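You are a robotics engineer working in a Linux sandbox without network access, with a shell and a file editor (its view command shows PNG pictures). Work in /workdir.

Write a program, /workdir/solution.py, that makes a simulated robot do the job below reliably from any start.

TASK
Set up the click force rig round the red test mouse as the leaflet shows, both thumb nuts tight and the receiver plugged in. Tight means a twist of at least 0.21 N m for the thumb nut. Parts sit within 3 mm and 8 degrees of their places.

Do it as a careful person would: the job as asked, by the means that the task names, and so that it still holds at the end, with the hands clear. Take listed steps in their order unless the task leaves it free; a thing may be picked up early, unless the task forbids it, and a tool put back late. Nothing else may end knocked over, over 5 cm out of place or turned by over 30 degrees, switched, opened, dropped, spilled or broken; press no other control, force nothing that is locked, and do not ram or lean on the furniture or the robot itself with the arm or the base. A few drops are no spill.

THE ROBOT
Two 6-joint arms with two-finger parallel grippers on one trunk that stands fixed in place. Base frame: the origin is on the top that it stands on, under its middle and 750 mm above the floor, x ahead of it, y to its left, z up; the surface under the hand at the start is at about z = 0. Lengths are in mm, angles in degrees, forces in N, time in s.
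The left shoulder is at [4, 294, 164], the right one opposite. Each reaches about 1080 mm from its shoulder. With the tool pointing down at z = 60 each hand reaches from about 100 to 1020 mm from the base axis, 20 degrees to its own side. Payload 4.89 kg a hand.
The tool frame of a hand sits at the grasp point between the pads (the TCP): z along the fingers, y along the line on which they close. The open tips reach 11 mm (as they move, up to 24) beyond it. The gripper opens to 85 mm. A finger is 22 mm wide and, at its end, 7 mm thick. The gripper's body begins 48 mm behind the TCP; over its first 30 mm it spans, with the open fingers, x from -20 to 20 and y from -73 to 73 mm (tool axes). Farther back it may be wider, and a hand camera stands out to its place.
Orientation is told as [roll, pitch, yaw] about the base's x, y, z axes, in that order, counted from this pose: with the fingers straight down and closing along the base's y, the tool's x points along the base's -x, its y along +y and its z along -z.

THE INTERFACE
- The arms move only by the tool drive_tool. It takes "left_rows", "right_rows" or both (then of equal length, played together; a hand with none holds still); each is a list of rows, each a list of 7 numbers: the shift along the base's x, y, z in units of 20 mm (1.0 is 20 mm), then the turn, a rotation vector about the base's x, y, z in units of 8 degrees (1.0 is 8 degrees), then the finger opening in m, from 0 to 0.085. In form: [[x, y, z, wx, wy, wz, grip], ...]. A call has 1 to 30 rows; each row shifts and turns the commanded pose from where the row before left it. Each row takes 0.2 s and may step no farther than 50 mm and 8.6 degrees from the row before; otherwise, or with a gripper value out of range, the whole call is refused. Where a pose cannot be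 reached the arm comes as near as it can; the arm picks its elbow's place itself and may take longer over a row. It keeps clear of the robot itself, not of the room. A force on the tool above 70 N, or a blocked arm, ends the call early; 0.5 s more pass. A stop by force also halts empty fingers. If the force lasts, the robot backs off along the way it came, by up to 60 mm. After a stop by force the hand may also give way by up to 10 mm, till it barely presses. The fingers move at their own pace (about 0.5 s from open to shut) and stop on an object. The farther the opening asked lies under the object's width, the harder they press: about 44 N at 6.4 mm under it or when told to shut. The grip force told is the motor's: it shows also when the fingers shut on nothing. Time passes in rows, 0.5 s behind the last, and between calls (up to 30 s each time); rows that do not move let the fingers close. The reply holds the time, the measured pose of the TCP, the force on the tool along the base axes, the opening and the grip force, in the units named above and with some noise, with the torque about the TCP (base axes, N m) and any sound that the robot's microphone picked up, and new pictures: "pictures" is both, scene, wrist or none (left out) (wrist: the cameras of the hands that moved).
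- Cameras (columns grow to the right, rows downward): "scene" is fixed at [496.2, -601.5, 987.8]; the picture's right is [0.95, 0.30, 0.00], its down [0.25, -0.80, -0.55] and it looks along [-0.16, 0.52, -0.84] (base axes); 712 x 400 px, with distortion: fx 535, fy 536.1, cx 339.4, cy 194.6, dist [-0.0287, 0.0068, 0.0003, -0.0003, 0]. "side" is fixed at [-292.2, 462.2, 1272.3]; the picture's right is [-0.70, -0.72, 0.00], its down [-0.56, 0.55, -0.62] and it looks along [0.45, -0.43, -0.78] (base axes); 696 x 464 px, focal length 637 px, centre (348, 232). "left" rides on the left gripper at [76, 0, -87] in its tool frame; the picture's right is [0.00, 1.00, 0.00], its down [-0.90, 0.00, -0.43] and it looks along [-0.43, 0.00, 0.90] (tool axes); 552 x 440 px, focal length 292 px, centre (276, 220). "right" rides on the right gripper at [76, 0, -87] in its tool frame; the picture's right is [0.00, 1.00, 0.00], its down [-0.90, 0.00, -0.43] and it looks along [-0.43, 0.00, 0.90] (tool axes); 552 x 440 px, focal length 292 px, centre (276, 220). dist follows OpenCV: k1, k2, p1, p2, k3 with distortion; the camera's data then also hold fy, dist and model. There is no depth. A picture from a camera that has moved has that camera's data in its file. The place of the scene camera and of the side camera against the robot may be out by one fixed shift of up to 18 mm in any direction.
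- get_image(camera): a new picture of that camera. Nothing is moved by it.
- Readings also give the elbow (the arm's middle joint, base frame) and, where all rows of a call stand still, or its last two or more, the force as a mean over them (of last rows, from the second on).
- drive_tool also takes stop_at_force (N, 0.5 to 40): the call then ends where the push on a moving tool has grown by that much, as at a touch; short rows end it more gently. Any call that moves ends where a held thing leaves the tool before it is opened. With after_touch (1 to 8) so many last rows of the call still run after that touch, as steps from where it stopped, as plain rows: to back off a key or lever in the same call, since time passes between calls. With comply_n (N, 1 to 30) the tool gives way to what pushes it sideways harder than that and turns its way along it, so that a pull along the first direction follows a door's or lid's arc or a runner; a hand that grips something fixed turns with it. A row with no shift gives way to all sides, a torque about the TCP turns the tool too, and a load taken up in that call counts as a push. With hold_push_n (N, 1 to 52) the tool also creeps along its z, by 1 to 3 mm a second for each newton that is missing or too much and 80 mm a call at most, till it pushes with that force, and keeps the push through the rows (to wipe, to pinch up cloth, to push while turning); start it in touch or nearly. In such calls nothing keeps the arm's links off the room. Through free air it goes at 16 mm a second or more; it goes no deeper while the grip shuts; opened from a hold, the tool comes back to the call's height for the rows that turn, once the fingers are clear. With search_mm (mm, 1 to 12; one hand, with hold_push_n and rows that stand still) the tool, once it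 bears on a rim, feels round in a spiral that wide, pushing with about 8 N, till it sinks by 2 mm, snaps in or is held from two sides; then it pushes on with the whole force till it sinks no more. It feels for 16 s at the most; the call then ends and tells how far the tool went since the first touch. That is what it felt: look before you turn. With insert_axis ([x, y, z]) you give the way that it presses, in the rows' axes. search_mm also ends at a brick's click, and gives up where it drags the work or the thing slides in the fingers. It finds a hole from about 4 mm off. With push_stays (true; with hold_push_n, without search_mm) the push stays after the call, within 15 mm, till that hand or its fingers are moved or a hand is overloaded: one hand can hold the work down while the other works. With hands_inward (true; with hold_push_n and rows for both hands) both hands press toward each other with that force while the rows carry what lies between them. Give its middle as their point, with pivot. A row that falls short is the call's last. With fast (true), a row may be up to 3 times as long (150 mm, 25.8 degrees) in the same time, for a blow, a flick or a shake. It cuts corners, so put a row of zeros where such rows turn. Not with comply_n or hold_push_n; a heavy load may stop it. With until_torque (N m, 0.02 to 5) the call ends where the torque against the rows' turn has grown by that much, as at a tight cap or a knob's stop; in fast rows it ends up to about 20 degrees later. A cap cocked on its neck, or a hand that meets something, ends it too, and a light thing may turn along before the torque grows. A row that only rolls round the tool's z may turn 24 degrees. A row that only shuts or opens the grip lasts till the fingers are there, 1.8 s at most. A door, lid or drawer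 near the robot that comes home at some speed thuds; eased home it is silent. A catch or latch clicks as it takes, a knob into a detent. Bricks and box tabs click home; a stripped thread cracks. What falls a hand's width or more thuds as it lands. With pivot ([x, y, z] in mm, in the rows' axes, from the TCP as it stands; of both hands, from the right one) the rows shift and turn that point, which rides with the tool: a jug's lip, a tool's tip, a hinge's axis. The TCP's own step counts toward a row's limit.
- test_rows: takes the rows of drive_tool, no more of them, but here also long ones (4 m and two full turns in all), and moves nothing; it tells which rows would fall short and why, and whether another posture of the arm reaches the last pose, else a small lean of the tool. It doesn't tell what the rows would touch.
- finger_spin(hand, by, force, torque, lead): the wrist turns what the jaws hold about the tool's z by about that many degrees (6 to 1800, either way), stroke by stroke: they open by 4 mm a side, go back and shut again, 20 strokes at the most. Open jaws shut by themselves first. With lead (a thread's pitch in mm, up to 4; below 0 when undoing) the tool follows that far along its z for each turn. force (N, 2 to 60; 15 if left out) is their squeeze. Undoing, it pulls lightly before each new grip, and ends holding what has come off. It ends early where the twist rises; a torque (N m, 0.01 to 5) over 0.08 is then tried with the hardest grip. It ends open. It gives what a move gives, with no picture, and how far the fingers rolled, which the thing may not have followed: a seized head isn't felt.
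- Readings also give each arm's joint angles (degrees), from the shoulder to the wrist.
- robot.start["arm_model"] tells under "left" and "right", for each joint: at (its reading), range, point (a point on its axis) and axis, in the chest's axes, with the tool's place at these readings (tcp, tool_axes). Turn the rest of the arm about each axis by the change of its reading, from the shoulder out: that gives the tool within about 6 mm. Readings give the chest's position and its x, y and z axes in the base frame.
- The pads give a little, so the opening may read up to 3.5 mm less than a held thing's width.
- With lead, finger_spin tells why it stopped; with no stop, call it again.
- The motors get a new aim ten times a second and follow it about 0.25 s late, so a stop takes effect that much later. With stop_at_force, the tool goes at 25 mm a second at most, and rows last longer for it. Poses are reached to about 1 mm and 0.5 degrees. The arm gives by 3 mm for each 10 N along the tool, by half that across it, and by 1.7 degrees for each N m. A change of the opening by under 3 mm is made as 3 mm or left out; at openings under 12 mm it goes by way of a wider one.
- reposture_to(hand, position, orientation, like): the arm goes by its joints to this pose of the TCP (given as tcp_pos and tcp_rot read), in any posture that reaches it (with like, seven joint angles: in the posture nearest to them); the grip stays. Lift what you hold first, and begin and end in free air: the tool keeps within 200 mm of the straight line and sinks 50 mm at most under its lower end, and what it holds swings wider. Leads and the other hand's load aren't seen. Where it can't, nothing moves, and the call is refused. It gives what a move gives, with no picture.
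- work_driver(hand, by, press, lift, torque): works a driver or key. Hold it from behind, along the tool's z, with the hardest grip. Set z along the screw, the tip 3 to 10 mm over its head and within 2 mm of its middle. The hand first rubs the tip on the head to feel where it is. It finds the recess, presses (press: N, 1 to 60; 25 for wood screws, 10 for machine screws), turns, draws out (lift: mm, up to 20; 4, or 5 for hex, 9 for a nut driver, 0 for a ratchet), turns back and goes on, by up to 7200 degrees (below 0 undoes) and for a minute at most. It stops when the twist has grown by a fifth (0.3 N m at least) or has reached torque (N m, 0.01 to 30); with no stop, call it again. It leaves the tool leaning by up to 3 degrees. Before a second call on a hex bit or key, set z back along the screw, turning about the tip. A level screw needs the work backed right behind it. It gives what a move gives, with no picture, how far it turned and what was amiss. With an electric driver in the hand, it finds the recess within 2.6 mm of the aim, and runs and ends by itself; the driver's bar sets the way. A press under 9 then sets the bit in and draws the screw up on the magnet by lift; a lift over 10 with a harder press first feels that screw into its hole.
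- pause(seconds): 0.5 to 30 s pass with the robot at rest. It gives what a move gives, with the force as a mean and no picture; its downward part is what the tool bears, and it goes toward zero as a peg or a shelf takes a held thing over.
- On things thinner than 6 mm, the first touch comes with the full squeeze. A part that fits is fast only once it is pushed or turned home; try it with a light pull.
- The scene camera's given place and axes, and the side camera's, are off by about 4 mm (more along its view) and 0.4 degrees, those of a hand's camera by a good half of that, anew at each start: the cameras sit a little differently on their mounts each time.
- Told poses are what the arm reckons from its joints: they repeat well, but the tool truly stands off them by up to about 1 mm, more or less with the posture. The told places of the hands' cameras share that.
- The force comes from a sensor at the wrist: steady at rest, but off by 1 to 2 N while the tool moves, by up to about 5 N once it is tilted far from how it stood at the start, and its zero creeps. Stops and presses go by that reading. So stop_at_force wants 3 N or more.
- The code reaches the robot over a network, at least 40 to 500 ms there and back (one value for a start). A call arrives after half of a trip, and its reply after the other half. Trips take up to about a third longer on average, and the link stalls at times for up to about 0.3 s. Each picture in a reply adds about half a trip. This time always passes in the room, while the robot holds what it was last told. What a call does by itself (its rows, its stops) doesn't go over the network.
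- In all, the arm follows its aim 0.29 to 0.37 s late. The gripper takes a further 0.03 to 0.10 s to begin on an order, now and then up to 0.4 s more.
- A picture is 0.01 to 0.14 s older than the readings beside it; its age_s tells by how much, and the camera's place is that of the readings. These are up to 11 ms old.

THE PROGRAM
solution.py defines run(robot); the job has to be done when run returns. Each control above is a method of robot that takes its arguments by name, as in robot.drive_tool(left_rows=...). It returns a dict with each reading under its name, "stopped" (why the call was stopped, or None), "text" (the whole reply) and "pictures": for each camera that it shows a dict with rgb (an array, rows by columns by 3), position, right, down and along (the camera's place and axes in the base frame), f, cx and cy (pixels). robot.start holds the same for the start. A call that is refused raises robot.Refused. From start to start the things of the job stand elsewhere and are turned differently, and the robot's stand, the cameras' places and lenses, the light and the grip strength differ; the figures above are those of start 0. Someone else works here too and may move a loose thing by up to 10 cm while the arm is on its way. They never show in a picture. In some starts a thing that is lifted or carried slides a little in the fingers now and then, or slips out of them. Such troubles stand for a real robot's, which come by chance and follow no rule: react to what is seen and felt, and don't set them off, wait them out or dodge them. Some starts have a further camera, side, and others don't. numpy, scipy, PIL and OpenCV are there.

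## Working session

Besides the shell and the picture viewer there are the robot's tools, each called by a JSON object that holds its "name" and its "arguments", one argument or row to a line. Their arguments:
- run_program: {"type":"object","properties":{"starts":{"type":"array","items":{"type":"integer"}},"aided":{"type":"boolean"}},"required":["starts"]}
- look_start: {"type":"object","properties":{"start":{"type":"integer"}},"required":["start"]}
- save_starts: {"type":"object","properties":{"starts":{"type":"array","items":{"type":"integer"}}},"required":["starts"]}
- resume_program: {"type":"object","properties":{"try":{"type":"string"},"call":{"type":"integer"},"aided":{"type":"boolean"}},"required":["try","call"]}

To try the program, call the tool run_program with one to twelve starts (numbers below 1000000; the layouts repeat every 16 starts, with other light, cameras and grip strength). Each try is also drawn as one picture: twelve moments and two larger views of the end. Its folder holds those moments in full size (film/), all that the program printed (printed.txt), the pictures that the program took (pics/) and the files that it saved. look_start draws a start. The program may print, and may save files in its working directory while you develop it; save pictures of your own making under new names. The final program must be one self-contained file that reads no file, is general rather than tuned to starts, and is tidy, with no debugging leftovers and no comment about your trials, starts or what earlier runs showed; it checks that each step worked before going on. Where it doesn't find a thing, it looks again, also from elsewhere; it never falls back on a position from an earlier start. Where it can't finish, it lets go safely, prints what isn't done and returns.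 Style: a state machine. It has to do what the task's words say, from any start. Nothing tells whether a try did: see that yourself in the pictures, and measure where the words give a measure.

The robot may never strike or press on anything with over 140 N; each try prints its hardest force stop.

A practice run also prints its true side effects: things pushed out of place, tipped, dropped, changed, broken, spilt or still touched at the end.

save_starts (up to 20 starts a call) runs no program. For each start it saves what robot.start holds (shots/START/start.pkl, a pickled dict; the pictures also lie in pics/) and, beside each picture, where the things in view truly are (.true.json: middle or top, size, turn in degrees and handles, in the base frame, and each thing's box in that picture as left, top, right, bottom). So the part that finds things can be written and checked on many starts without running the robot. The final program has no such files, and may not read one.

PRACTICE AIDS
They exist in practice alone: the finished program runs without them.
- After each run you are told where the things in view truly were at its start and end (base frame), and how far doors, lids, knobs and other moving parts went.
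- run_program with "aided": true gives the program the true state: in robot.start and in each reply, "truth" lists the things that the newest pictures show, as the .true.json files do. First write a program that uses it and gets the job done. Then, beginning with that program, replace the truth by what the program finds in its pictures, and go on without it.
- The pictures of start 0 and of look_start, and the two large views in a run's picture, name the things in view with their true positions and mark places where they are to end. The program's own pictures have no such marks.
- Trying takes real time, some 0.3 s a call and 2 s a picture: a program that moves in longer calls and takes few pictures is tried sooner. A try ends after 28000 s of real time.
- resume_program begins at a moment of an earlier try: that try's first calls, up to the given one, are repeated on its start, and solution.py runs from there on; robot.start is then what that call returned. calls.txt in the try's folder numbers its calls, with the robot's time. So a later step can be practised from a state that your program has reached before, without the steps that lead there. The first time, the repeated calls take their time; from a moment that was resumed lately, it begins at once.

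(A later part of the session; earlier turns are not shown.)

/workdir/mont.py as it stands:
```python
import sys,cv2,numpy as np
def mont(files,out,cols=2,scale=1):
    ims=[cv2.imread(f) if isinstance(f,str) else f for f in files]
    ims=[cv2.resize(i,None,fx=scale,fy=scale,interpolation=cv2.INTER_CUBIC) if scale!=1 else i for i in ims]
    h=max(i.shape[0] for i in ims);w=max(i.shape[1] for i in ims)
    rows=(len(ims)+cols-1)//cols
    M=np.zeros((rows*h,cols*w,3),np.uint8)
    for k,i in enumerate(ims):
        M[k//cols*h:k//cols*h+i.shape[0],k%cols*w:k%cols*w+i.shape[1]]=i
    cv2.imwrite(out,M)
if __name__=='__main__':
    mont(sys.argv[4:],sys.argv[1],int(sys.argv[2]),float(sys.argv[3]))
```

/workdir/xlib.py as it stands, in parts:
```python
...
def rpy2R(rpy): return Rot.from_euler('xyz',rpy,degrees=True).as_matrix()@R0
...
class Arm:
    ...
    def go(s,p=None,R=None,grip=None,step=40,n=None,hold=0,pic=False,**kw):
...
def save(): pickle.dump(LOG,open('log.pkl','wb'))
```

```bash
cd /workdir; ls runs/003_start2 runs/003_start2/pics | head -80 | tr '\n' ' '; grep -v '^\[{' runs/003_start2/printed.txt | head -50; python3 -c "
import cv2,glob
from mont import mont
f=sorted(glob.glob('runs/003_start2/pics/*left.png'))
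ims=[cv2.imread(x)[::-1,::-1] for x in f]
mont(ims[1:13],'v/a.png',3)
"
```

```text
runs/003_start2: calls.txt film film.png log.pkl pics printed.txt solution.py  runs/003_start2/pics: 000_left.json 000_left.png 000_right.json 000_right.png 000_scene.json 000_scene.png 000_side.json 000_side.png 003_left.json 003_left.png 005_left.json 005_left.png 006_left.json 006_left.png 007_left.json 007_left.png 009_left.json 009_left.png 010_left.json 010_left.png 011_left.json 011_left.png 012_left.json 012_left.png 014_left.json 014_left.png 015_left.json 015_left.png 016_left.json 016_left.png 018_left.json 018_left.png 019_left.json 019_left.png 020_left.json 020_left.png 023_left.json 023_left.png 025_left.json 025_left.png 028_left.json 028_left.png 030_left.json 030_left.png 033_left.json 033_left.png 035_left.json 035_left.png 038_left.json 038_left.png 041_left.json 041_left.png 043_left.json 043_left.png right t 2.3 cmd [ 450. -450.  330.] at [ 449.7 -449.7  329.8] [0.3, -0.1, 0.0] gap 85.2 0.1 F [ 0.6 -0.3  0.5] J [-24.6, -17.1, 0.0, 106.9, 89.7, 89.7, -24.6]
left t 4.7 cmd [330. 290. 330.] at [330.8 290.  329.6] [0.0, 0.0, 0.0] gap 85.2 0.1 F [-0.4 -0.2 -0.5] J [-0.8, -31.3, 0.0, 114.7, 83.5, 90.0, -0.8]
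left t 7.6 cmd [330. -30. 300.] at [330.5 -30.6 300.2] [-0.1, -25.1, 0.1] gap 85.2 0.0 F [ 0.2  0.4 -1.5] J [53.4, -2.0, 0.0, 106.2, 119.8, 109.9, 50.7]
clock: 7.6
left_tcp_pos: [330.5, -30.6, 300.2]
left_tcp_rot: [-0.1, -25.1, 0.1]
left_force: [0.2, 0.4, -1.5]
left_mean force: [0.67, -0.56, -1.2]
left_torque: [-0.04, -0.06, -0.08]
left_finger_gap: 85.2
left_finger_force: 0.0
left_joint angles: [53.4, -2.0, 0.0, 106.2, 119.8, 109.9, 50.7]
left_elbow: [45.9, 427.9, 588.8]
right_tcp_pos: [449.6, -449.7, 329.7]
right_tcp_rot: [0.1, 0.0, 0.0]
right_force: [0.7, 0.3, 0.5]
right_mean force: [0.54, 0.33, 0.42]
right_torque: [-0.02, 0.1, 0.0]
right_finger_gap: 85.2
right_finger_force: 0.1
right_joint angles: [-24.4, -17.1, 0.0, 106.8, 89.7, 89.9, -24.4]
right_elbow: [-51.1, -361.9, 570.0]
left joints allow a turn about the tool's z of: [220.0, -120.0]
chest position: [-0.1, -0.0, 163.8]
chest axes: [[1.0, 0.0, 0.0], [0.0, 1.0, 0.0], [0.0, 0.0, 1.0]]
left t 10.8 cmd [490.  90. 210.] at [490.5  90.1 210.1] [0.0, -25.1, 0.1] gap 85.2 0.1 F [ 0.6 -0.1 -1.6] J [28.4, 2.0, 0.0, 118.3, 142.6, 101.6, 26.2]
left t 12.6 cmd [490.   0. 210.] at [ 4.895e+02 -4.000e-01  2.104e+02] [0.0, -25.1, 0.1] gap 85.2 0.2 F [ 0.5  0.3 -1.7] J [37.5, 10.4, 0.0, 108.0, 138.8, 105.0, 34.9]
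left t 14.1 cmd [490. -70. 210.] at [489.5 -70.5 210. ] [0.0, -25.1, 0.1] gap 85.2 0.0 F [ 0.6  0.7 -1.8] J [43.2, 17.4, 0.0, 98.7, 134.9, 106.9, 40.4]
left t 15.7 cmd [ 490. -150.  210.] at [ 489.9 -150.2  210.2] [0.0, -25.1, 0.1] gap 85.2 0.2 F [ 0.4  0.2 -1.9] J [48.4, 25.8, 0.0, 86.2, 129.3, 108.5, 45.6]
left t 17.2 cmd [ 460. -150.  150.] at [ 459.5 -150.4  150.3] [-0.1, -25.1, 0.1] gap 85.2 0.0 F [ 0.9  0.4 -1.2] J [50.5, 27.5, 0.0, 93.2, 137.3, 109.1, 47.7]
left t 18.8 cmd [460. -70. 150.] at [459.9 -70.2 150. ] [-0.1, -25.1, 0.1] gap 85.2 0.0 F [ 0.5  0.  -1.7] J [45.2, 19.6, 0.0, 105.7, 143.6, 107.5, 42.5]
left t 20.3 cmd [460.   0. 150.] at [460.    0.  150.6] [-0.1, -25.1, 0.1] gap 85.2 0.1 F [ 0.8 -0.5 -1.5] J [39.6, 12.9, 0.0, 115.3, 148.1, 105.7, 36.9]
left t 22.1 cmd [460.  90. 150.] at [460.1  89.5 149.8] [-0.1, -25.1, 0.1] gap 85.2 0.1 F [ 0.9 -0.3 -1.5] J [30.5, 4.6, 0.0, 126.2, 152.8, 102.4, 28.1]
left t 23.6 cmd [430.  90. 110.] at [430.2  89.1 110. ] [0.0, -25.1, 0.1] gap 85.2 0.1 F [ 0.6  0.4 -1.2] J [32.7, 6.9, 0.0, 131.6, 160.0, 103.2, 30.2]
left t 25.4 cmd [430.   0. 110.] at [ 4.300e+02 -2.000e-01  1.101e+02] [0.0, -25.1, 0.1] gap 85.2 0.0 F [ 0.6  0.8 -1.5] J [41.9, 14.9, 0.0, 120.4, 154.4, 106.4, 39.2]
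left t 26.9 cmd [430. -70. 110.] at [430.  -71.  110.1] [0.0, -25.1, 0.1] gap 85.2 0.1 F [ 1.1  0.4 -1.7] J [47.5, 21.3, 0.0, 110.4, 149.2, 108.2, 44.8]
left t 28.4 cmd [ 430. -150.  110.] at [ 429.7 -150.5  110. ] [0.0, -25.1, 0.1] gap 85.2 0.0 F [ 0.4  0.2 -1.2] J [52.6, 28.9, 0.0, 97.9, 142.6, 109.7, 49.9]
left t 30.6 cmd [330. -30. 200.] at [329.8 -30.6 200.2] [0.0, -0.1, -0.1] gap 85.2 0.0 F [ 0.2 -0.4 -0.7] J [44.3, 5.9, 0.0, 105.8, 111.7, 90.1, 44.2]
left t 31.8 cmd [330. -30. 120.] at [330.  -30.4 120.4] [0.1, 0.0, -0.1] gap 85.2 0.0 F [-0.2  0.  -0.2] J [44.3, 11.2, 0.0, 112.6, 123.8, 90.1, 44.2]
left t 33.0 cmd [330. -30. 110.] at [330.3 -30.1 110. ] [0.0, -0.1, -0.1] gap 85.2 0.1 F [ 0.  -0.1 -0.2] J [44.3, 12.0, 0.0, 113.5, 125.6, 90.1, 44.2]
left t 35.4 cmd [230. 220. 120.] at [229.6 218.7 119.4] [-0.1, -0.1, -0.1] gap 85.2 0.1 F [ 0.2  0.  -0.1] J [19.2, -33.2, 0.0, 147.1, 114.0, 90.0, 19.1]
left t 36.6 cmd [230. 220.  80.] at [229.7 219.1  80.2] [0.0, -0.1, -0.1] gap 85.2 0.2 F [-0.4 -0.2 -0.2] J [19.2, -28.2, 0.0, 151.7, 123.6, 90.1, 19.1]
left t 38.5 cmd [157.  62. 120.] at [156.6  61.6 119.9] [0.1, -0.1, -0.1] gap 85.2 0.1 F [ 0.1  0.2 -0.2] J [53.9, -10.6, 0.0, 134.7, 124.1, 90.2, 53.8]
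left t 40.0 cmd [157.  62.  50.] at [156.5  61.8  50. ] [0.0, -0.1, -0.1] gap 85.2 0.1 F [-0.2  0.1  0.3] J [53.8, -1.4, 0.0, 140.6, 139.3, 90.1, 53.7]
left t 41.4 cmd [218. 107. 120.] at [217.7 106.5 119.9] [-0.2, 0.0, -0.1] gap 85.2 0.0 F [-0.1 -0.2 -0.4] J [40.8, -14.3, 0.0, 137.4, 123.2, 89.9, 40.7]
left t 42.9 cmd [218. 107.  50.] at [217.4 107.1  50.3] [0.0, -0.1, -0.1] gap 85.2 0.0 F [-0.1  0.   0.2] J [40.9, -4.6, 0.0, 143.5, 139.0, 90.1, 40.8]
left t 44.4 cmd [ 98. 129. 120.] at [ 97.7 128.4 119.7] [-0.1, -0.3, -0.1] gap 85.2 0.1 F [ 0.1 -0.2 -0.6] J [55.7, -25.7, 0.0, 143.9, 118.5, 90.2, 55.6]
left t 45.9 cmd [ 98. 129.  60.] at [ 97.8 128.6  60.1] [0.0, -0.1, -0.1] gap 85.2 0.1 F [-0.2 -0.1 -0.5] J [55.6, -16.9, 0.0, 150.2, 133.3, 90.1, 55.4]
left t 47.5 cmd [145.  -9. 120.] at [145.2  -9.7 120. ] [0.2, -0.1, -0.1] gap 85.2 0.1 F [-0.5  0.  -0.2] J [61.1, -0.2, 0.0, 125.6, 125.2, 90.2, 61.0]
left t 49.0 cmd [145.  -9.  50.] at [145.4  -9.6  50.1] [0.0, -0.1, -0.1] gap 85.2 0.0 F [ 0.  -0.2 -0.1] J [61.0, 7.6, 0.0, 130.7, 138.4, 90.1, 60.9]
```

View /workdir/v/a.png

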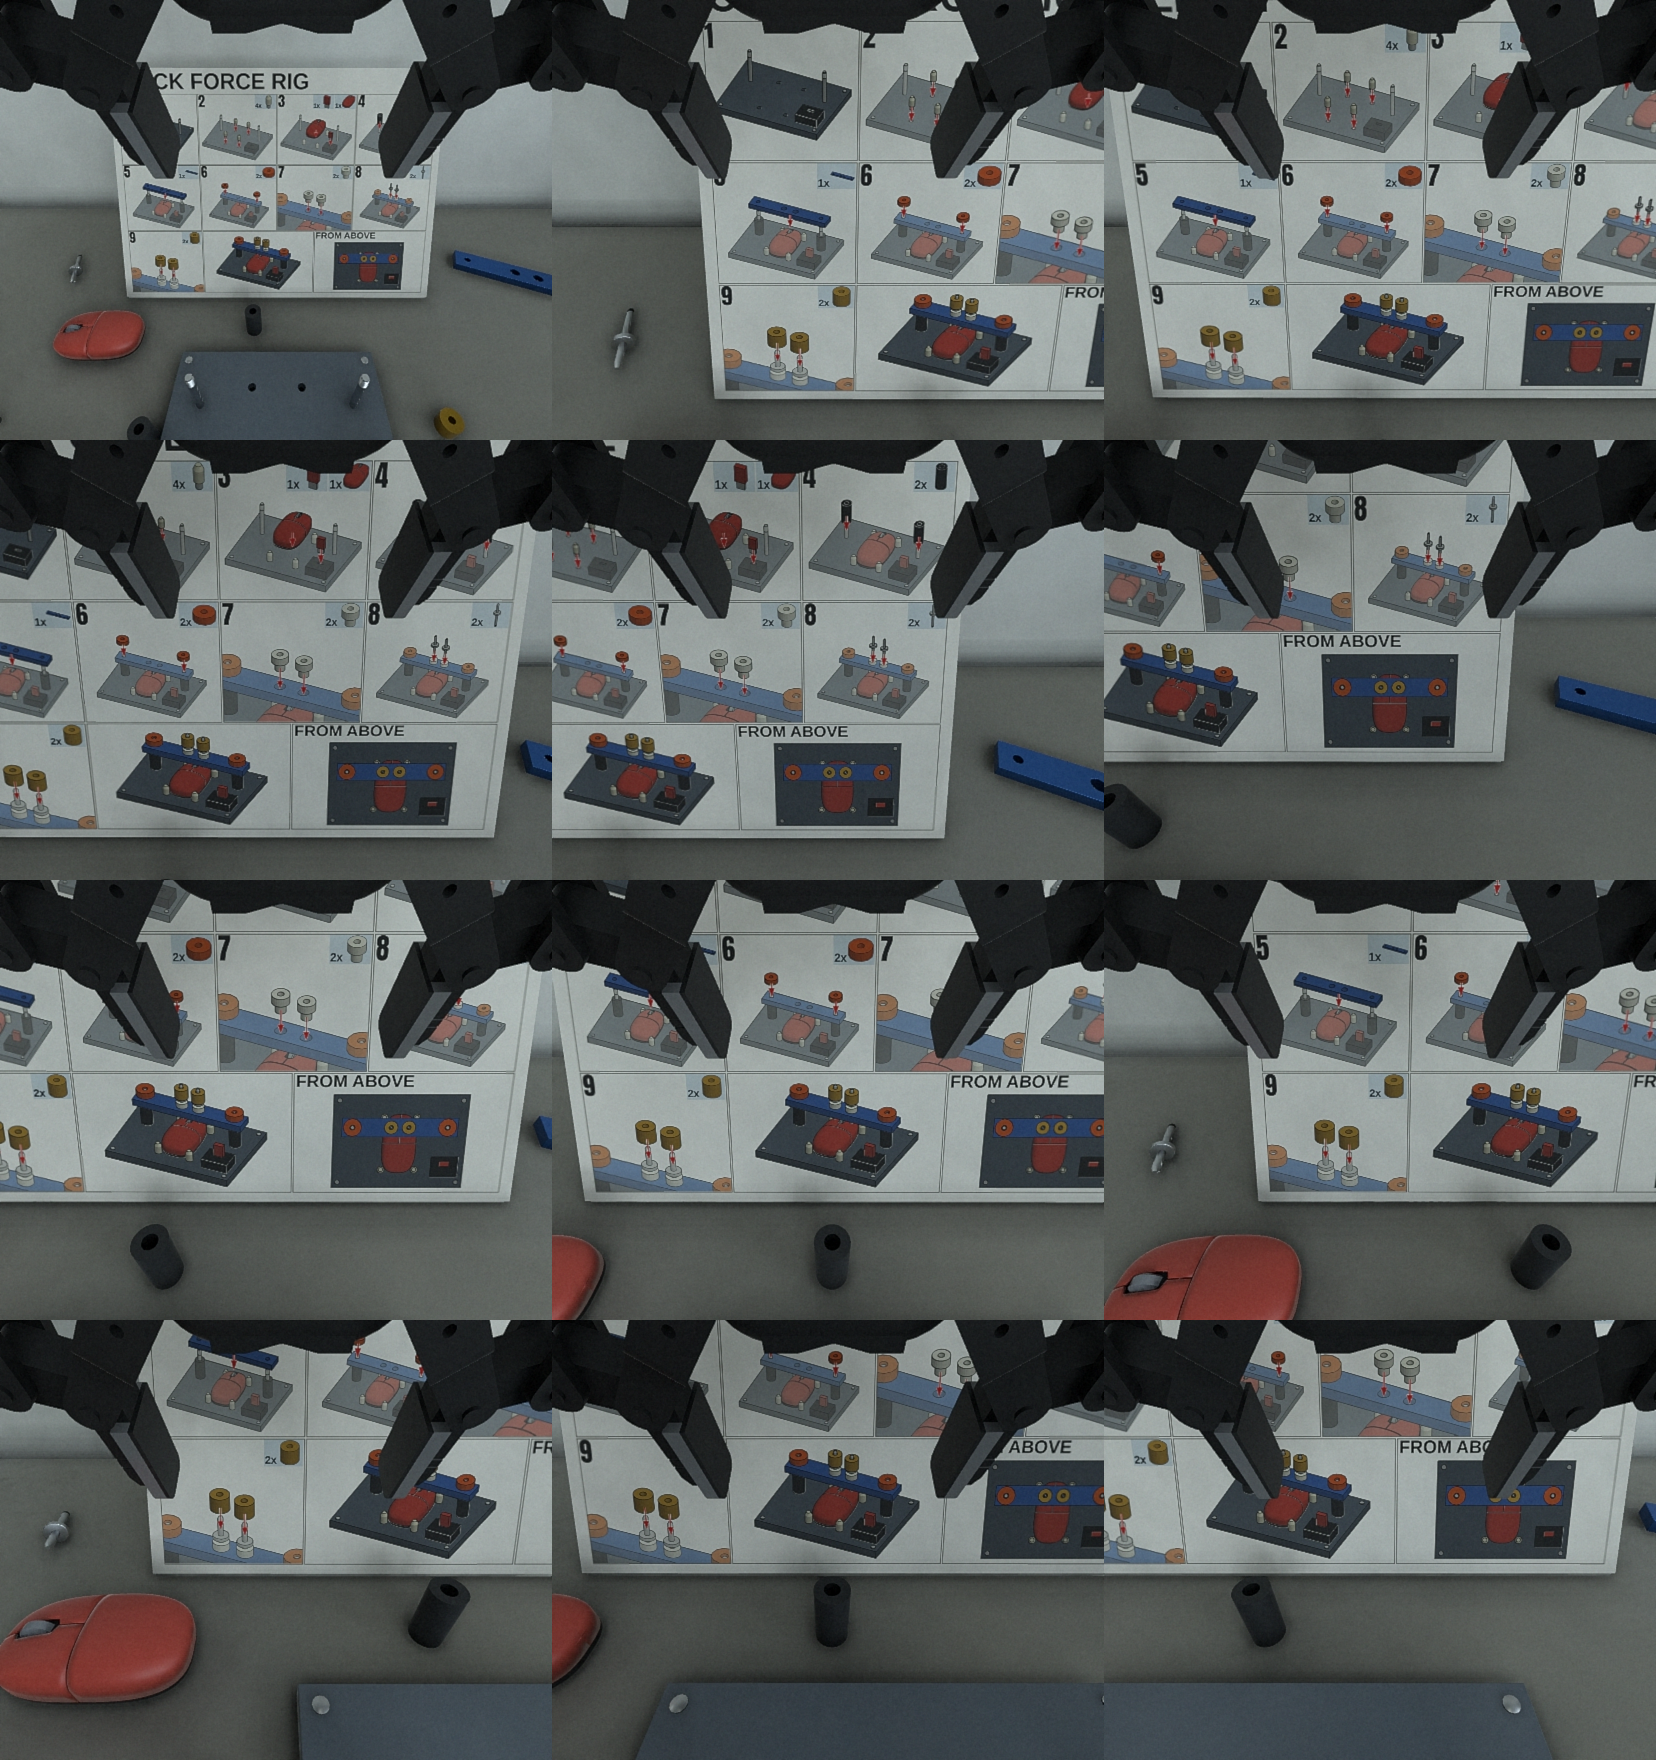

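```bash
cd /workdir; python3 -c "
import cv2,glob,numpy as np
from mont import mont
f=sorted(glob.glob('runs/003_start2/pics/*left.png'))
ims=[np.clip(cv2.imread(x)[::-1,::-1]*1.6,0,255).astype(np.uint8) for x in f]
mont(ims[14:],'v/a.png',3)
def c(i,x,y,w=170,h=140,s=3.2): return cv2.resize(ims[i][y:y+h,x:x+w],None,fx=s,fy=s,interpolation=cv2.INTER_CUBIC)
mont([c(3,165,20),c(4,215,20),c(6,240,50),c(7,105,190),c(7,315,195),c(10,150,115)],'v/b.png',3)
"
```

```text
(no output)
```

View /workdir/v/a.png

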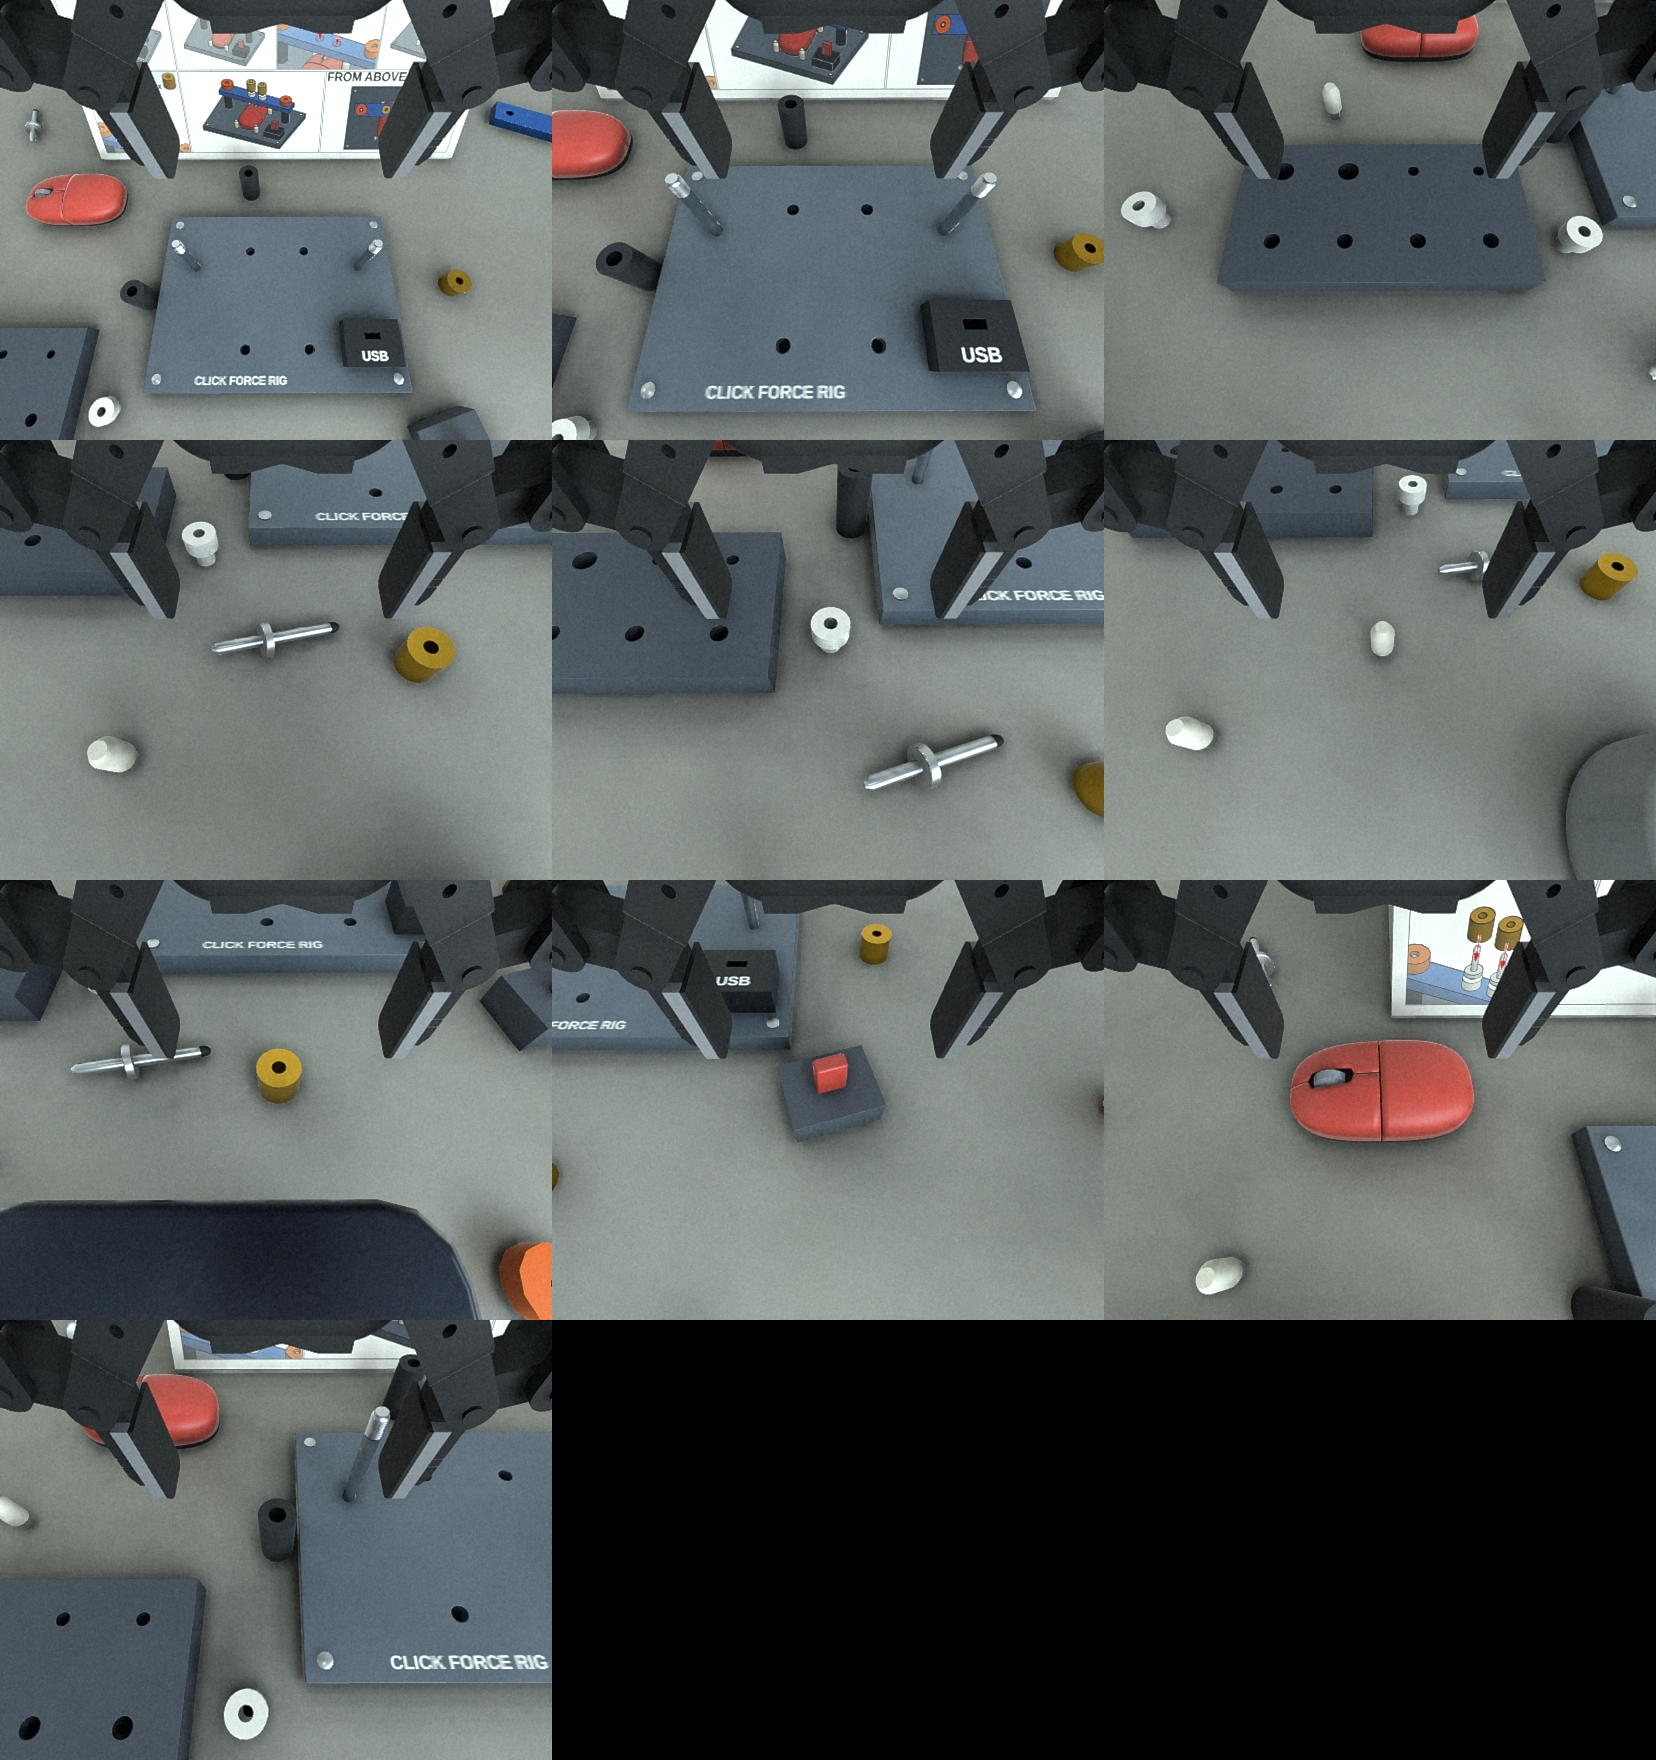

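View /workdir/v/b.png

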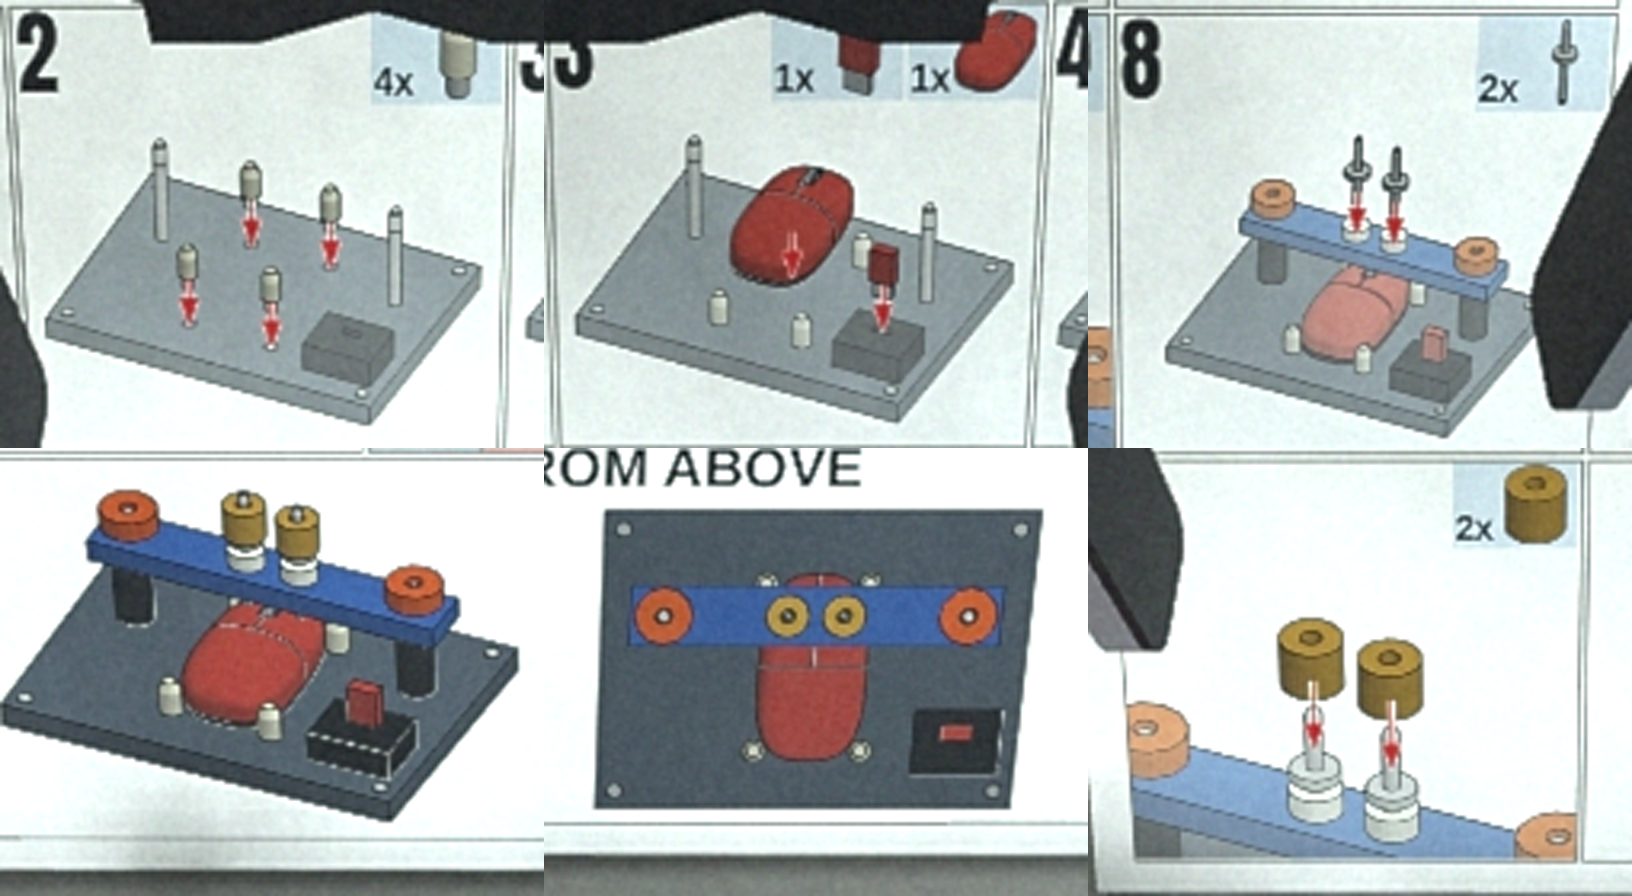

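```bash
cd /workdir; python3 -c "
import pickle
for s in range(16):
    d=pickle.load(open(f'shots/{s}/start.pkl','rb'))
    print(s,[sorted(set(d['pictures'][k])-{'rgb','position','right','down','along','f','cx','cy','age_s'}) for k in ('left','right')],d['arm_model']['left']['point'][0],d['arm_model']['right']['point'][0],d['chest axes'])
" | head -4
cat > x1.py <<'E'
def run(robot):
    L=Arm(robot,'left');R=Arm(robot,'right')
    R.go([450,-450,330])
    L.go([330,290,330])
    print(robot.test_rows(left_rows=[[-5,7,0,0,0,0,.05],[0,0,-15,0,0,0,.05]]))
    print(robot.test_rows(left_rows=[[-14,-11.5,0,0,0,0,.05],[0,0,-15,0,0,0,.05]]))
    print(robot.test_rows(left_rows=[[0,0,0,0,0,30,.05],[0,0,-5,0,0,0,.05]]))
    print(robot.test_rows(left_rows=[[0,0,0,0,0,3,.05],[0,0,-5,0,0,0,.05]]))
    for z,yaws in ((170,[-150,-90,-30,30,90]),(115,[90,0,-90,-180])):
        for yaw in yaws:
            L.go([320,-30,z],rpy2R([0,0,yaw]),hold=2,pic=True)
    L.go([320,-30,170],rpy2R([0,0,-90]))
    L.go([380,-30,130],rpy2R([0,0,0]),hold=2,pic=True)
    L.go([340,-110,110],hold=2,pic=True)
    L.go([330,-30,110],rpy2R([0,-40,0]),hold=2,pic=True)
    # mast
    L.go([200,0,250],rpy2R([0,0,-90]),hold=2,pic=True)
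    L.go([200,0,200],rpy2R([0,-30,-170]),hold=2,pic=True)
    L.go([120,120,150],rpy2R([0,-40,-120]),hold=2,pic=True)
    # low views of parts
    L.go([330,250,200],rpy2R([0,0,-60]))
    L.go([330,250,200],rpy2R([0,0,0]))
    L.go([335,255,70],rpy2R([0,-45,0]),hold=2,pic=True)
    L.go([335,255,150])
    L.go([230,107,150])
    L.go([230,107,55],hold=2,pic=True)
    L.go([230,107,200],rpy2R([0,0,0]))
    # gripper seen by the other hand
    L.go([300,60,250])
    R.go([300,-130,300],rpy2R([0,-64.5,90]),hold=2,pic=True)
    for yaw,g in [(0,20),(90,85),(90,60),(90,40),(90,20),(90,0),(-90,30)]:
        if yaw<0:L.go(R=rpy2R([0,0,0]))
        L.go(R=rpy2R([0,0,yaw]),grip=g,hold=5,pic=True)
        R.go(hold=1,pic=True)
    L.go([330,350,330])
    R.go([250,-300,250],rpy2R([0,0,90]))
    R.go([184,-330,45],rpy2R([0,-45,90]),hold=2,pic=True)
    R.go([250,-300,250],rpy2R([0,0,0]))
    for y in (-60,0,60): R.go([506,-399,120],rpy2R([0,0,y]),hold=2,pic=True)
    save()
E
cat xlib.py x1.py > solution.py
```

```text
0 [[], []] [60.0, 420.0, 0.0] [60.0, -420.0, 0.0] [[1.0, 0.0, 0.0], [0.0, 1.0, 0.0], [0.0, 0.0, 1.0]]
1 [[], []] [60.0, 420.0, 0.0] [60.0, -420.0, 0.0] [[1.0, 0.0, 0.0], [0.0, 1.0, 0.0], [0.0, 0.0, 1.0]]
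2 [[], []] [60.0, 420.0, 0.0] [60.0, -420.0, 0.0] [[1.0, 0.0, 0.0], [0.0, 1.0, 0.0], [0.0, 0.0, 1.0]]
3 [[], []] [60.0, 420.0, 0.0] [60.0, -420.0, 0.0] [[1.0, 0.0004, 0.0], [-0.0004, 1.0, 0.0], [0.0, 0.0, 1.0]]
```

{"name": "run_program", "arguments": {
  "starts": [2]
}}

```text
start 2: the program ran to its end; ended at 120 s after 53 calls; force stops 0; side effects: none; picture: runs/004_start2/film.png
truly, at the start (base frame, mm): locating pin middle [49.0, 215.0, 14.0], turned -43.0 degrees; locating pin middle [398.0, 358.0, 14.0], turned -57.0 degrees; locating pin middle [98.0, 129.0, 14.0], turned -65.0 degrees; locating pin middle [323.0, 255.0, 14.0], turned 157.0 degrees; red test mouse middle [412.0, 187.0, 16.0], turned 2.0 degrees; guide bridge middle [506.0, -399.0, 6.0], turned 67.0 degrees; spacer middle [427.0, -1.0, 20.0], turned -135.0 degrees; guide bush middle [218.0, 107.0, 10.0], turned 19.0 degrees; plunger middle [157.0, 62.0, 8.0], turned -164.0 degrees; ring weight middle [320.0, -201.0, 9.0], turned 108.0 degrees; spacer middle [307.0, 93.0, 20.0], turned -117.0 degrees; guide bush middle [235.0, 361.0, 10.0], turned -173.0 degrees; plunger middle [523.0, 277.0, 8.0], turned -66.0 degrees; ring weight middle [145.0, -9.0, 9.0], turned 11.0 degrees; red receiver middle [193.0, -165.0, 26.0], turned -74.0 degrees; thumb nut middle [184.0, -339.0, 8.0], turned -76.0 degrees
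truly, at the end (base frame, mm): locating pin middle [49.0, 215.0, 14.0], turned -43.0 degrees; locating pin middle [398.0, 358.0, 14.0], turned -57.0 degrees; locating pin middle [98.0, 129.0, 14.0], turned -65.0 degrees; locating pin middle [323.0, 255.0, 14.0], turned 157.0 degrees; red test mouse middle [412.0, 187.0, 16.0], turned 2.0 degrees; guide bridge middle [506.0, -399.0, 6.0], turned 67.0 degrees; spacer middle [427.0, -1.0, 20.0], turned -135.0 degrees; guide bush middle [218.0, 107.0, 10.0], turned 19.0 degrees; plunger middle [157.0, 62.0, 8.0], turned -164.0 degrees; ring weight middle [320.0, -201.0, 9.0], turned 108.0 degrees; spacer middle [307.0, 93.0, 20.0], turned -117.0 degrees; guide bush middle [235.0, 361.0, 10.0], turned -173.0 degrees; plunger middle [523.0, 277.0, 8.0], turned -66.0 degrees; ring weight middle [145.0, -9.0, 9.0], turned 11.0 degrees; red receiver middle [193.0, -165.0, 26.0], turned -74.0 degrees; thumb nut middle [184.0, -339.0, 8.0], turned -76.0 degrees
cmd [ 300. -130.  300.] at [ 299.4 -129.9  300.6] [-0.3, -64.5, 90.2] gap 85.2 0.0 F [-0.3 -2.4  1. ] J [-15.8, -38.8, 0.0, 134.8, 66.4, 29.6, -123.3]
left t 88.3 cmd [300.  60. 250.] at [298.2  58.3 298.8] [0.0, 15.9, 90.1] gap 20.1 0.1 F [-0.2  0.1 -0.6] J [30.5, -18.1, 0.0, 115.5, 105.6, 76.4, 121.5]
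right t 89.4 cmd [ 300. -130.  300.] at [ 299.3 -129.9  300.6] [-0.3, -64.5, 90.2] gap 85.2 0.0 F [-0.5 -2.5  1.1] J [-15.8, -38.8, 0.0, 134.8, 66.4, 29.6, -123.3]
left t 91.8 cmd [300.  60. 250.] at [298.2  58.3 298.8] [0.0, 15.9, 90.1] gap 0.0 23.9 F [-0.1 -0.4 -0.4] J [30.5, -18.1, 0.0, 115.5, 105.6, 76.4, 121.5]
right t 92.9 cmd [ 300. -130.  300.] at [ 299.4 -129.9  300.6] [-0.3, -64.5, 90.2] gap 85.2 0.0 F [-0.3 -2.4  0.9] J [-15.8, -38.8, 0.0, 134.8, 66.4, 29.6, -123.3]
left t 96.1 cmd [300.  60. 250.] at [298.   57.9 298.5] [-0.2, 15.8, -0.1] gap 0.0 23.8 F [-0.6 -0.3  0.3] J [33.5, -4.7, 0.0, 99.6, 81.7, 81.2, 32.4]
left t 100.2 cmd [300.  60. 250.] at [298.5  57.8 298. ] [0.1, 15.9, -89.9] gap 30.0 0.1 F [0.  0.2 0.2] J [45.1, -2.2, 0.0, 97.8, 84.2, 101.2, -43.7]
right t 101.3 cmd [ 300. -130.  300.] at [ 299.4 -129.9  300.6] [-0.3, -64.5, 90.2] gap 85.2 0.1 F [-0.4 -2.5  1. ] J [-15.8, -38.8, 0.0, 134.8, 66.4, 29.6, -123.3]
left t 103.7 cmd [330. 350. 330.] at [328.2 347.5 378.8] [0.0, 15.7, -89.9] gap 30.0 0.1 F [-0.3 -0.3  0.2] J [0.8, -30.1, 0.0, 108.3, 77.9, 105.7, -89.0]
right t 106.2 cmd [ 250. -300.  250.] at [ 249.3 -299.6  250.2] [0.2, -0.3, 89.9] gap 85.2 0.0 F [ 0.5 -0.3  0.4] J [-4.6, -46.9, 0.0, 131.3, 84.3, 89.7, -94.6]
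right t 107.3 cmd [ 184. -330.   45.] at [ 236.6 -305.3  210.5] [0.0, -8.9, 90.0] gap 85.2 0.0 F [ 0.1 -0.4  0.2] J [-20.5, -55.4, 0.0, 138.1, 79.5, 81.7, -110.8]
right t 110.6 cmd [ 250. -300.  250.] at [ 303.5 -275.4  415.8] [0.3, 36.2, 0.2] gap 85.2 0.1 F [-0.7  1.1  1.8] J [1.5, -9.9, 0.0, 87.0, 40.9, 89.0, 1.0]
right t 113.3 cmd [ 506. -399.  120.] at [ 559.7 -374.9  286.1] [0.1, 36.4, -59.9] gap 85.2 0.1 F [-0.6 -0.7  0.3] J [-21.3, 11.6, 0.0, 85.7, 67.3, 68.2, 32.7]
STOP stopped in row 4 (right hand): the arm was blocked (hand on something outside); the commanded pose is now the measured one
right t 115.4 cmd [ 544.3 -373.7  287.3] at [ 544.3 -373.7  287.3] [0.2, 36.5, -49.6] gap 85.2 0.1 F [-1.2 -0.4  0.6] J [-19.7, 12.4, 0.0, 84.0, 63.7, 72.6, 24.8]
right t 119.5 cmd [ 506. -399.  120.] at [ 505.8 -399.1  120. ] [-0.3, 0.2, 60.0] gap 85.2 0.0 F [ 0.3 -0.5  0.2] J [-14.6, 0.8, 0.0, 124.7, 125.6, 90.3, -74.7]
```

```bash
cd /workdir; cut -c1-700 runs/004_start2/printed.txt | grep -v '^left t\|^right t'; grep '^right t' runs/004_start2/printed.txt | cut -c1-200| sed -n '2p;11,12p'; head -5 runs/004_start2/calls.txt | cut -c1-300; ls runs/004_start2/pics/*.png | xargs -n1 basename | tr '\n' ' '
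```

```text
{'stopped': None, 'text': "left hand would fall short: row 2 (row 2: the arm would meet the robot's body; short by 206.0 mm and 0.0 degrees; no clear posture reaches the last pose from here; it does with the tool turned by [-21.0, 21.0, 0.0] degrees about the base axes)", 'left hand would fall short': "row 2 (row 2: the arm would meet the robot's body; short by 206.0 mm and 0.0 degrees; no clear posture reaches the last pose from here; it does with the tool turned by [-21.0, 21.0, 0.0] degrees about the base axes)", 'pictures': {}}
{'stopped': None, 'text': "left hand would fall short: row 2 (row 2: the arm would meet the robot's body; short by 31.0 mm and 0.0 degrees; no clear posture reaches the last pose from here)", 'left hand would fall short': "row 2 (row 2: the arm would meet the robot's body; short by 31.0 mm and 0.0 degrees; no clear posture reaches the last pose from here)", 'pictures': {}}
{'stopped': None, 'text': 'left hand would fall short: row 1, 2 (row 1: joint 6 at its end (1 is at the shoulder); short by 2.0 mm and 63.0 degrees; another posture of the arm reaches the last pose)', 'left hand would fall short': 'row 1, 2 (row 1: joint 6 at its end (1 is at the shoulder); short by 2.0 mm and 63.0 degrees; another posture of the arm reaches the last pose)', 'pictures': {}}
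{'stopped': None, 'text': 'every row is in reach', 'every row is in reach': '', 'pictures': {}}
STOP stopped in row 4 (right hand): the arm was blocked (hand on something outside); the commanded pose is now the measured one
right t 70.7 cmd [ 300. -130.  300.] at [ 299.3 -129.9  300.7] [-0.4, -64.5, 90.3] gap 85.2 0.0 F [-0.5 -2.4  1.3] J [-15.8, -38.8, 0.0, 134.8, 66.4, 29.6, -123.3]
right t 107.3 cmd [ 184. -330.   45.] at [ 236.6 -305.3  210.5] [0.0, -8.9, 90.0] gap 85.2 0.0 F [ 0.1 -0.4  0.2] J [-20.5, -55.4, 0.0, 138.1, 79.5, 81.7, -110.8]
right t 110.6 cmd [ 250. -300.  250.] at [ 303.5 -275.4  415.8] [0.3, 36.2, 0.2] gap 85.2 0.1 F [-0.7  1.1  1.8] J [1.5, -9.9, 0.0, 87.0, 40.9, 89.0, 1.0]
1 2.3 s drive_tool
2 3.8 s drive_tool
3 3.9 s test_rows
4 4.0 s test_rows
5 4.1 s test_rows
000_left.png 000_right.png 000_scene.png 000_side.png 007_left.png 009_left.png 010_left.png 012_left.png 013_left.png 015_left.png 016_left.png 018_left.png 019_left.png 022_left.png 024_left.png 025_left.png 026_left.png 028_left.png 029_left.png 033_left.png 037_left.png 041_right.png 043_left.png 044_right.png 045_left.png 047_right.png 048_left.png 049_right.png 050_left.png 052_right.png 053_left.png 054_right.png 055_left.png 057_right.png 059_left.png 061_right.png 065_right.png 067_right.png 069_right.png 070_right.png 
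```

```bash
cd /workdir; python3 -c "
import pickle,cv2,numpy as np
from mont import mont
L=pickle.load(open('runs/004_start2/log.pkl','rb'))
base=set(L[0])
for i,d in enumerate(L):
    c=list(d['pictures'])[0]
    print(i,c,d[c+'_tcp_pos'],d[c+'_tcp_rot'],d['left_finger_gap'],{k:d[k] for k in d if k not in base and 'allow' not in k})
ims=[np.clip(list(d['pictures'].values())[0]['rgb'][::-1,::-1,::-1]*1.6,0,255).astype(np.uint8) for d in L]
mont([ims[i] for i in (0,6,11,12,13,14,15,16,17)],'v/a.png',3)
"; grep '^left t' runs/004_start2/printed.txt | cut -c1-200| sed -n '22,28p'
```

```text
0 left [320.2, -28.7, 170.1] [-0.1, -0.1, -149.9] 85.2 {}
1 left [320.2, -28.6, 170.0] [0.0, -0.2, -90.1] 85.2 {}
2 left [320.2, -28.7, 170.6] [0.1, -0.2, -29.9] 85.2 {}
3 left [320.2, -28.7, 170.3] [0.1, -0.2, 30.2] 85.2 {}
4 left [320.3, -28.7, 170.1] [0.0, 0.0, 90.1] 85.2 {}
5 left [320.7, -29.1, 115.5] [0.0, 0.0, 90.0] 85.2 {}
6 left [320.7, -29.2, 115.3] [-0.1, 0.0, 0.3] 85.2 {}
7 left [320.9, -29.2, 115.0] [-0.2, 0.0, -89.9] 85.2 {}
8 left [320.8, -29.3, 115.4] [0.0, -0.2, -180.0] 85.2 {}
9 left [380.4, -29.1, 130.6] [0.0, -0.1, 0.1] 85.2 {}
10 left [340.1, -109.2, 110.9] [0.0, -0.1, 0.1] 85.2 {}
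11 left [330.6, -29.2, 110.6] [0.0, -40.0, 0.0] 85.2 {}
12 left [200.3, 0.9, 251.4] [0.1, 0.1, -89.8] 85.2 {}
13 left [200.4, 0.3, 201.6] [0.3, -30.1, -169.9] 85.2 {}
14 left [120.9, 119.9, 151.8] [0.0, -40.1, -119.9] 85.2 {}
15 left [333.7, 253.1, 118.4] [-0.2, -29.0, 0.1] 85.2 {'left hand out of reach, approached as far as the arm can': "row 5 (row 5: the arm would meet the robot's body; short by 22.0 mm and 7.0 degrees)"}
16 left [228.6, 105.4, 103.5] [0.0, -29.1, 0.2] 85.2 {}
17 right [299.3, -129.9, 300.7] [-0.4, -64.5, 90.3] 85.2 {}
18 left [298.6, 57.7, 298.5] [0.0, 15.8, -0.1] 20.4 {}
19 right [299.4, -129.9, 300.6] [-0.3, -64.5, 90.2] 20.4 {}
20 left [298.2, 58.3, 298.8] [0.0, 15.9, 90.1] 84.9 {}
21 right [299.3, -129.9, 300.6] [-0.3, -64.5, 90.2] 84.9 {}
22 left [298.2, 58.3, 298.8] [0.0, 15.9, 90.1] 60.0 {}
23 right [299.4, -129.9, 300.6] [-0.3, -64.5, 90.2] 60.0 {}
24 left [298.2, 58.3, 298.8] [0.0, 15.9, 90.1] 39.9 {}
25 right [299.4, -129.9, 300.6] [-0.3, -64.5, 90.2] 39.9 {}
26 left [298.2, 58.3, 298.8] [0.0, 15.9, 90.1] 20.1 {}
27 right [299.3, -129.9, 300.6] [-0.3, -64.5, 90.2] 20.1 {}
28 left [298.2, 58.3, 298.8] [0.0, 15.9, 90.1] 0.0 {}
29 right [299.4, -129.9, 300.6] [-0.3, -64.5, 90.2] 0.0 {}
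30 left [298.5, 57.8, 298.0] [0.1, 15.9, -89.9] 30.0 {}
31 right [299.4, -129.9, 300.6] [-0.3, -64.5, 90.2] 30.0 {}
32 right [236.6, -305.3, 210.5] [0.0, -8.9, 90.0] 30.0 {'right hand out of reach, approached as far as the arm can': "row 2 (row 2: the arm would meet the robot's body; short by 30.0 mm and 6.0 degrees)"}
33 right [559.7, -374.9, 286.1] [0.1, 36.4, -59.9] 30.0 {}
34 right [544.3, -373.7, 287.3] [0.2, 36.5, -49.6] 30.0 {'the right wrist leant on something, up to 52 N': '', 'hardest press of base, trunk or arm so far': '52 N', 'stops so far': 1, 'stopped in row 4 (right hand)': 'the arm was blocked (hand on something outside); the commanded pose is now the measured one'}
35 right [505.8, -399.1, 120.0] [-0.3, 0.2, 60.0] 30.0 {'hardest press of base, trunk or arm so far': '52 N', 'stops so far': 1}
left t 61.8 cmd [230. 107. 150.] at [228.  105.  198.8] [0.1, -29.3, 0.2] gap 85.2 0.1 F [ 0.9  0.4 -1.7] J [56.3, -21.1, 0.0, 138.5, 134.4, 114.1, 52.9]
left t 63.5 cmd [230. 107.  55.] at [228.6 105.4 103.5] [0.0, -29.1, 0.2] gap 85.2 0.1 F [ 1.   0.2 -1.1] J [56.0, -8.0, 0.0, 147.8, 157.1, 113.8, 52.5]
left t 65.5 cmd [230. 107. 200.] at [228.6 105.5 249. ] [-0.1, 15.7, 0.3] gap 85.2 0.1 F [-0.4 -0.3  0.3] J [33.3, -15.8, 0.0, 115.8, 86.9, 81.3, 32.6]
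left t 66.8 cmd [300.  60. 250.] at [298.6  57.3 298.2] [0.1, 15.8, 0.3] gap 85.2 0.1 F [-1.   0.1  0.2] J [33.5, -4.6, 0.0, 99.5, 81.6, 81.3, 32.8]
left t 73.0 cmd [300.  60. 250.] at [298.6  57.7 298.5] [0.0, 15.8, -0.1] gap 20.4 0.0 F [-0.8  0.1  0.4] J [33.5, -4.6, 0.0, 99.5, 81.6, 81.4, 32.4]
left t 78.3 cmd [300.  60. 250.] at [298.2  58.3 298.8] [0.0, 15.9, 90.1] gap 84.9 0.0 F [-0.1 -0.2 -0.5] J [30.5, -18.1, 0.0, 115.5, 105.6, 76.4, 121.5]
left t 81.6 cmd [300.  60. 250.] at [298.2  58.3 298.8] [0.0, 15.9, 90.1] gap 60.0 0.0 F [-0.1  0.1 -0.4] J [30.5, -18.1, 0.0, 115.5, 105.6, 76.4, 121.5]
```

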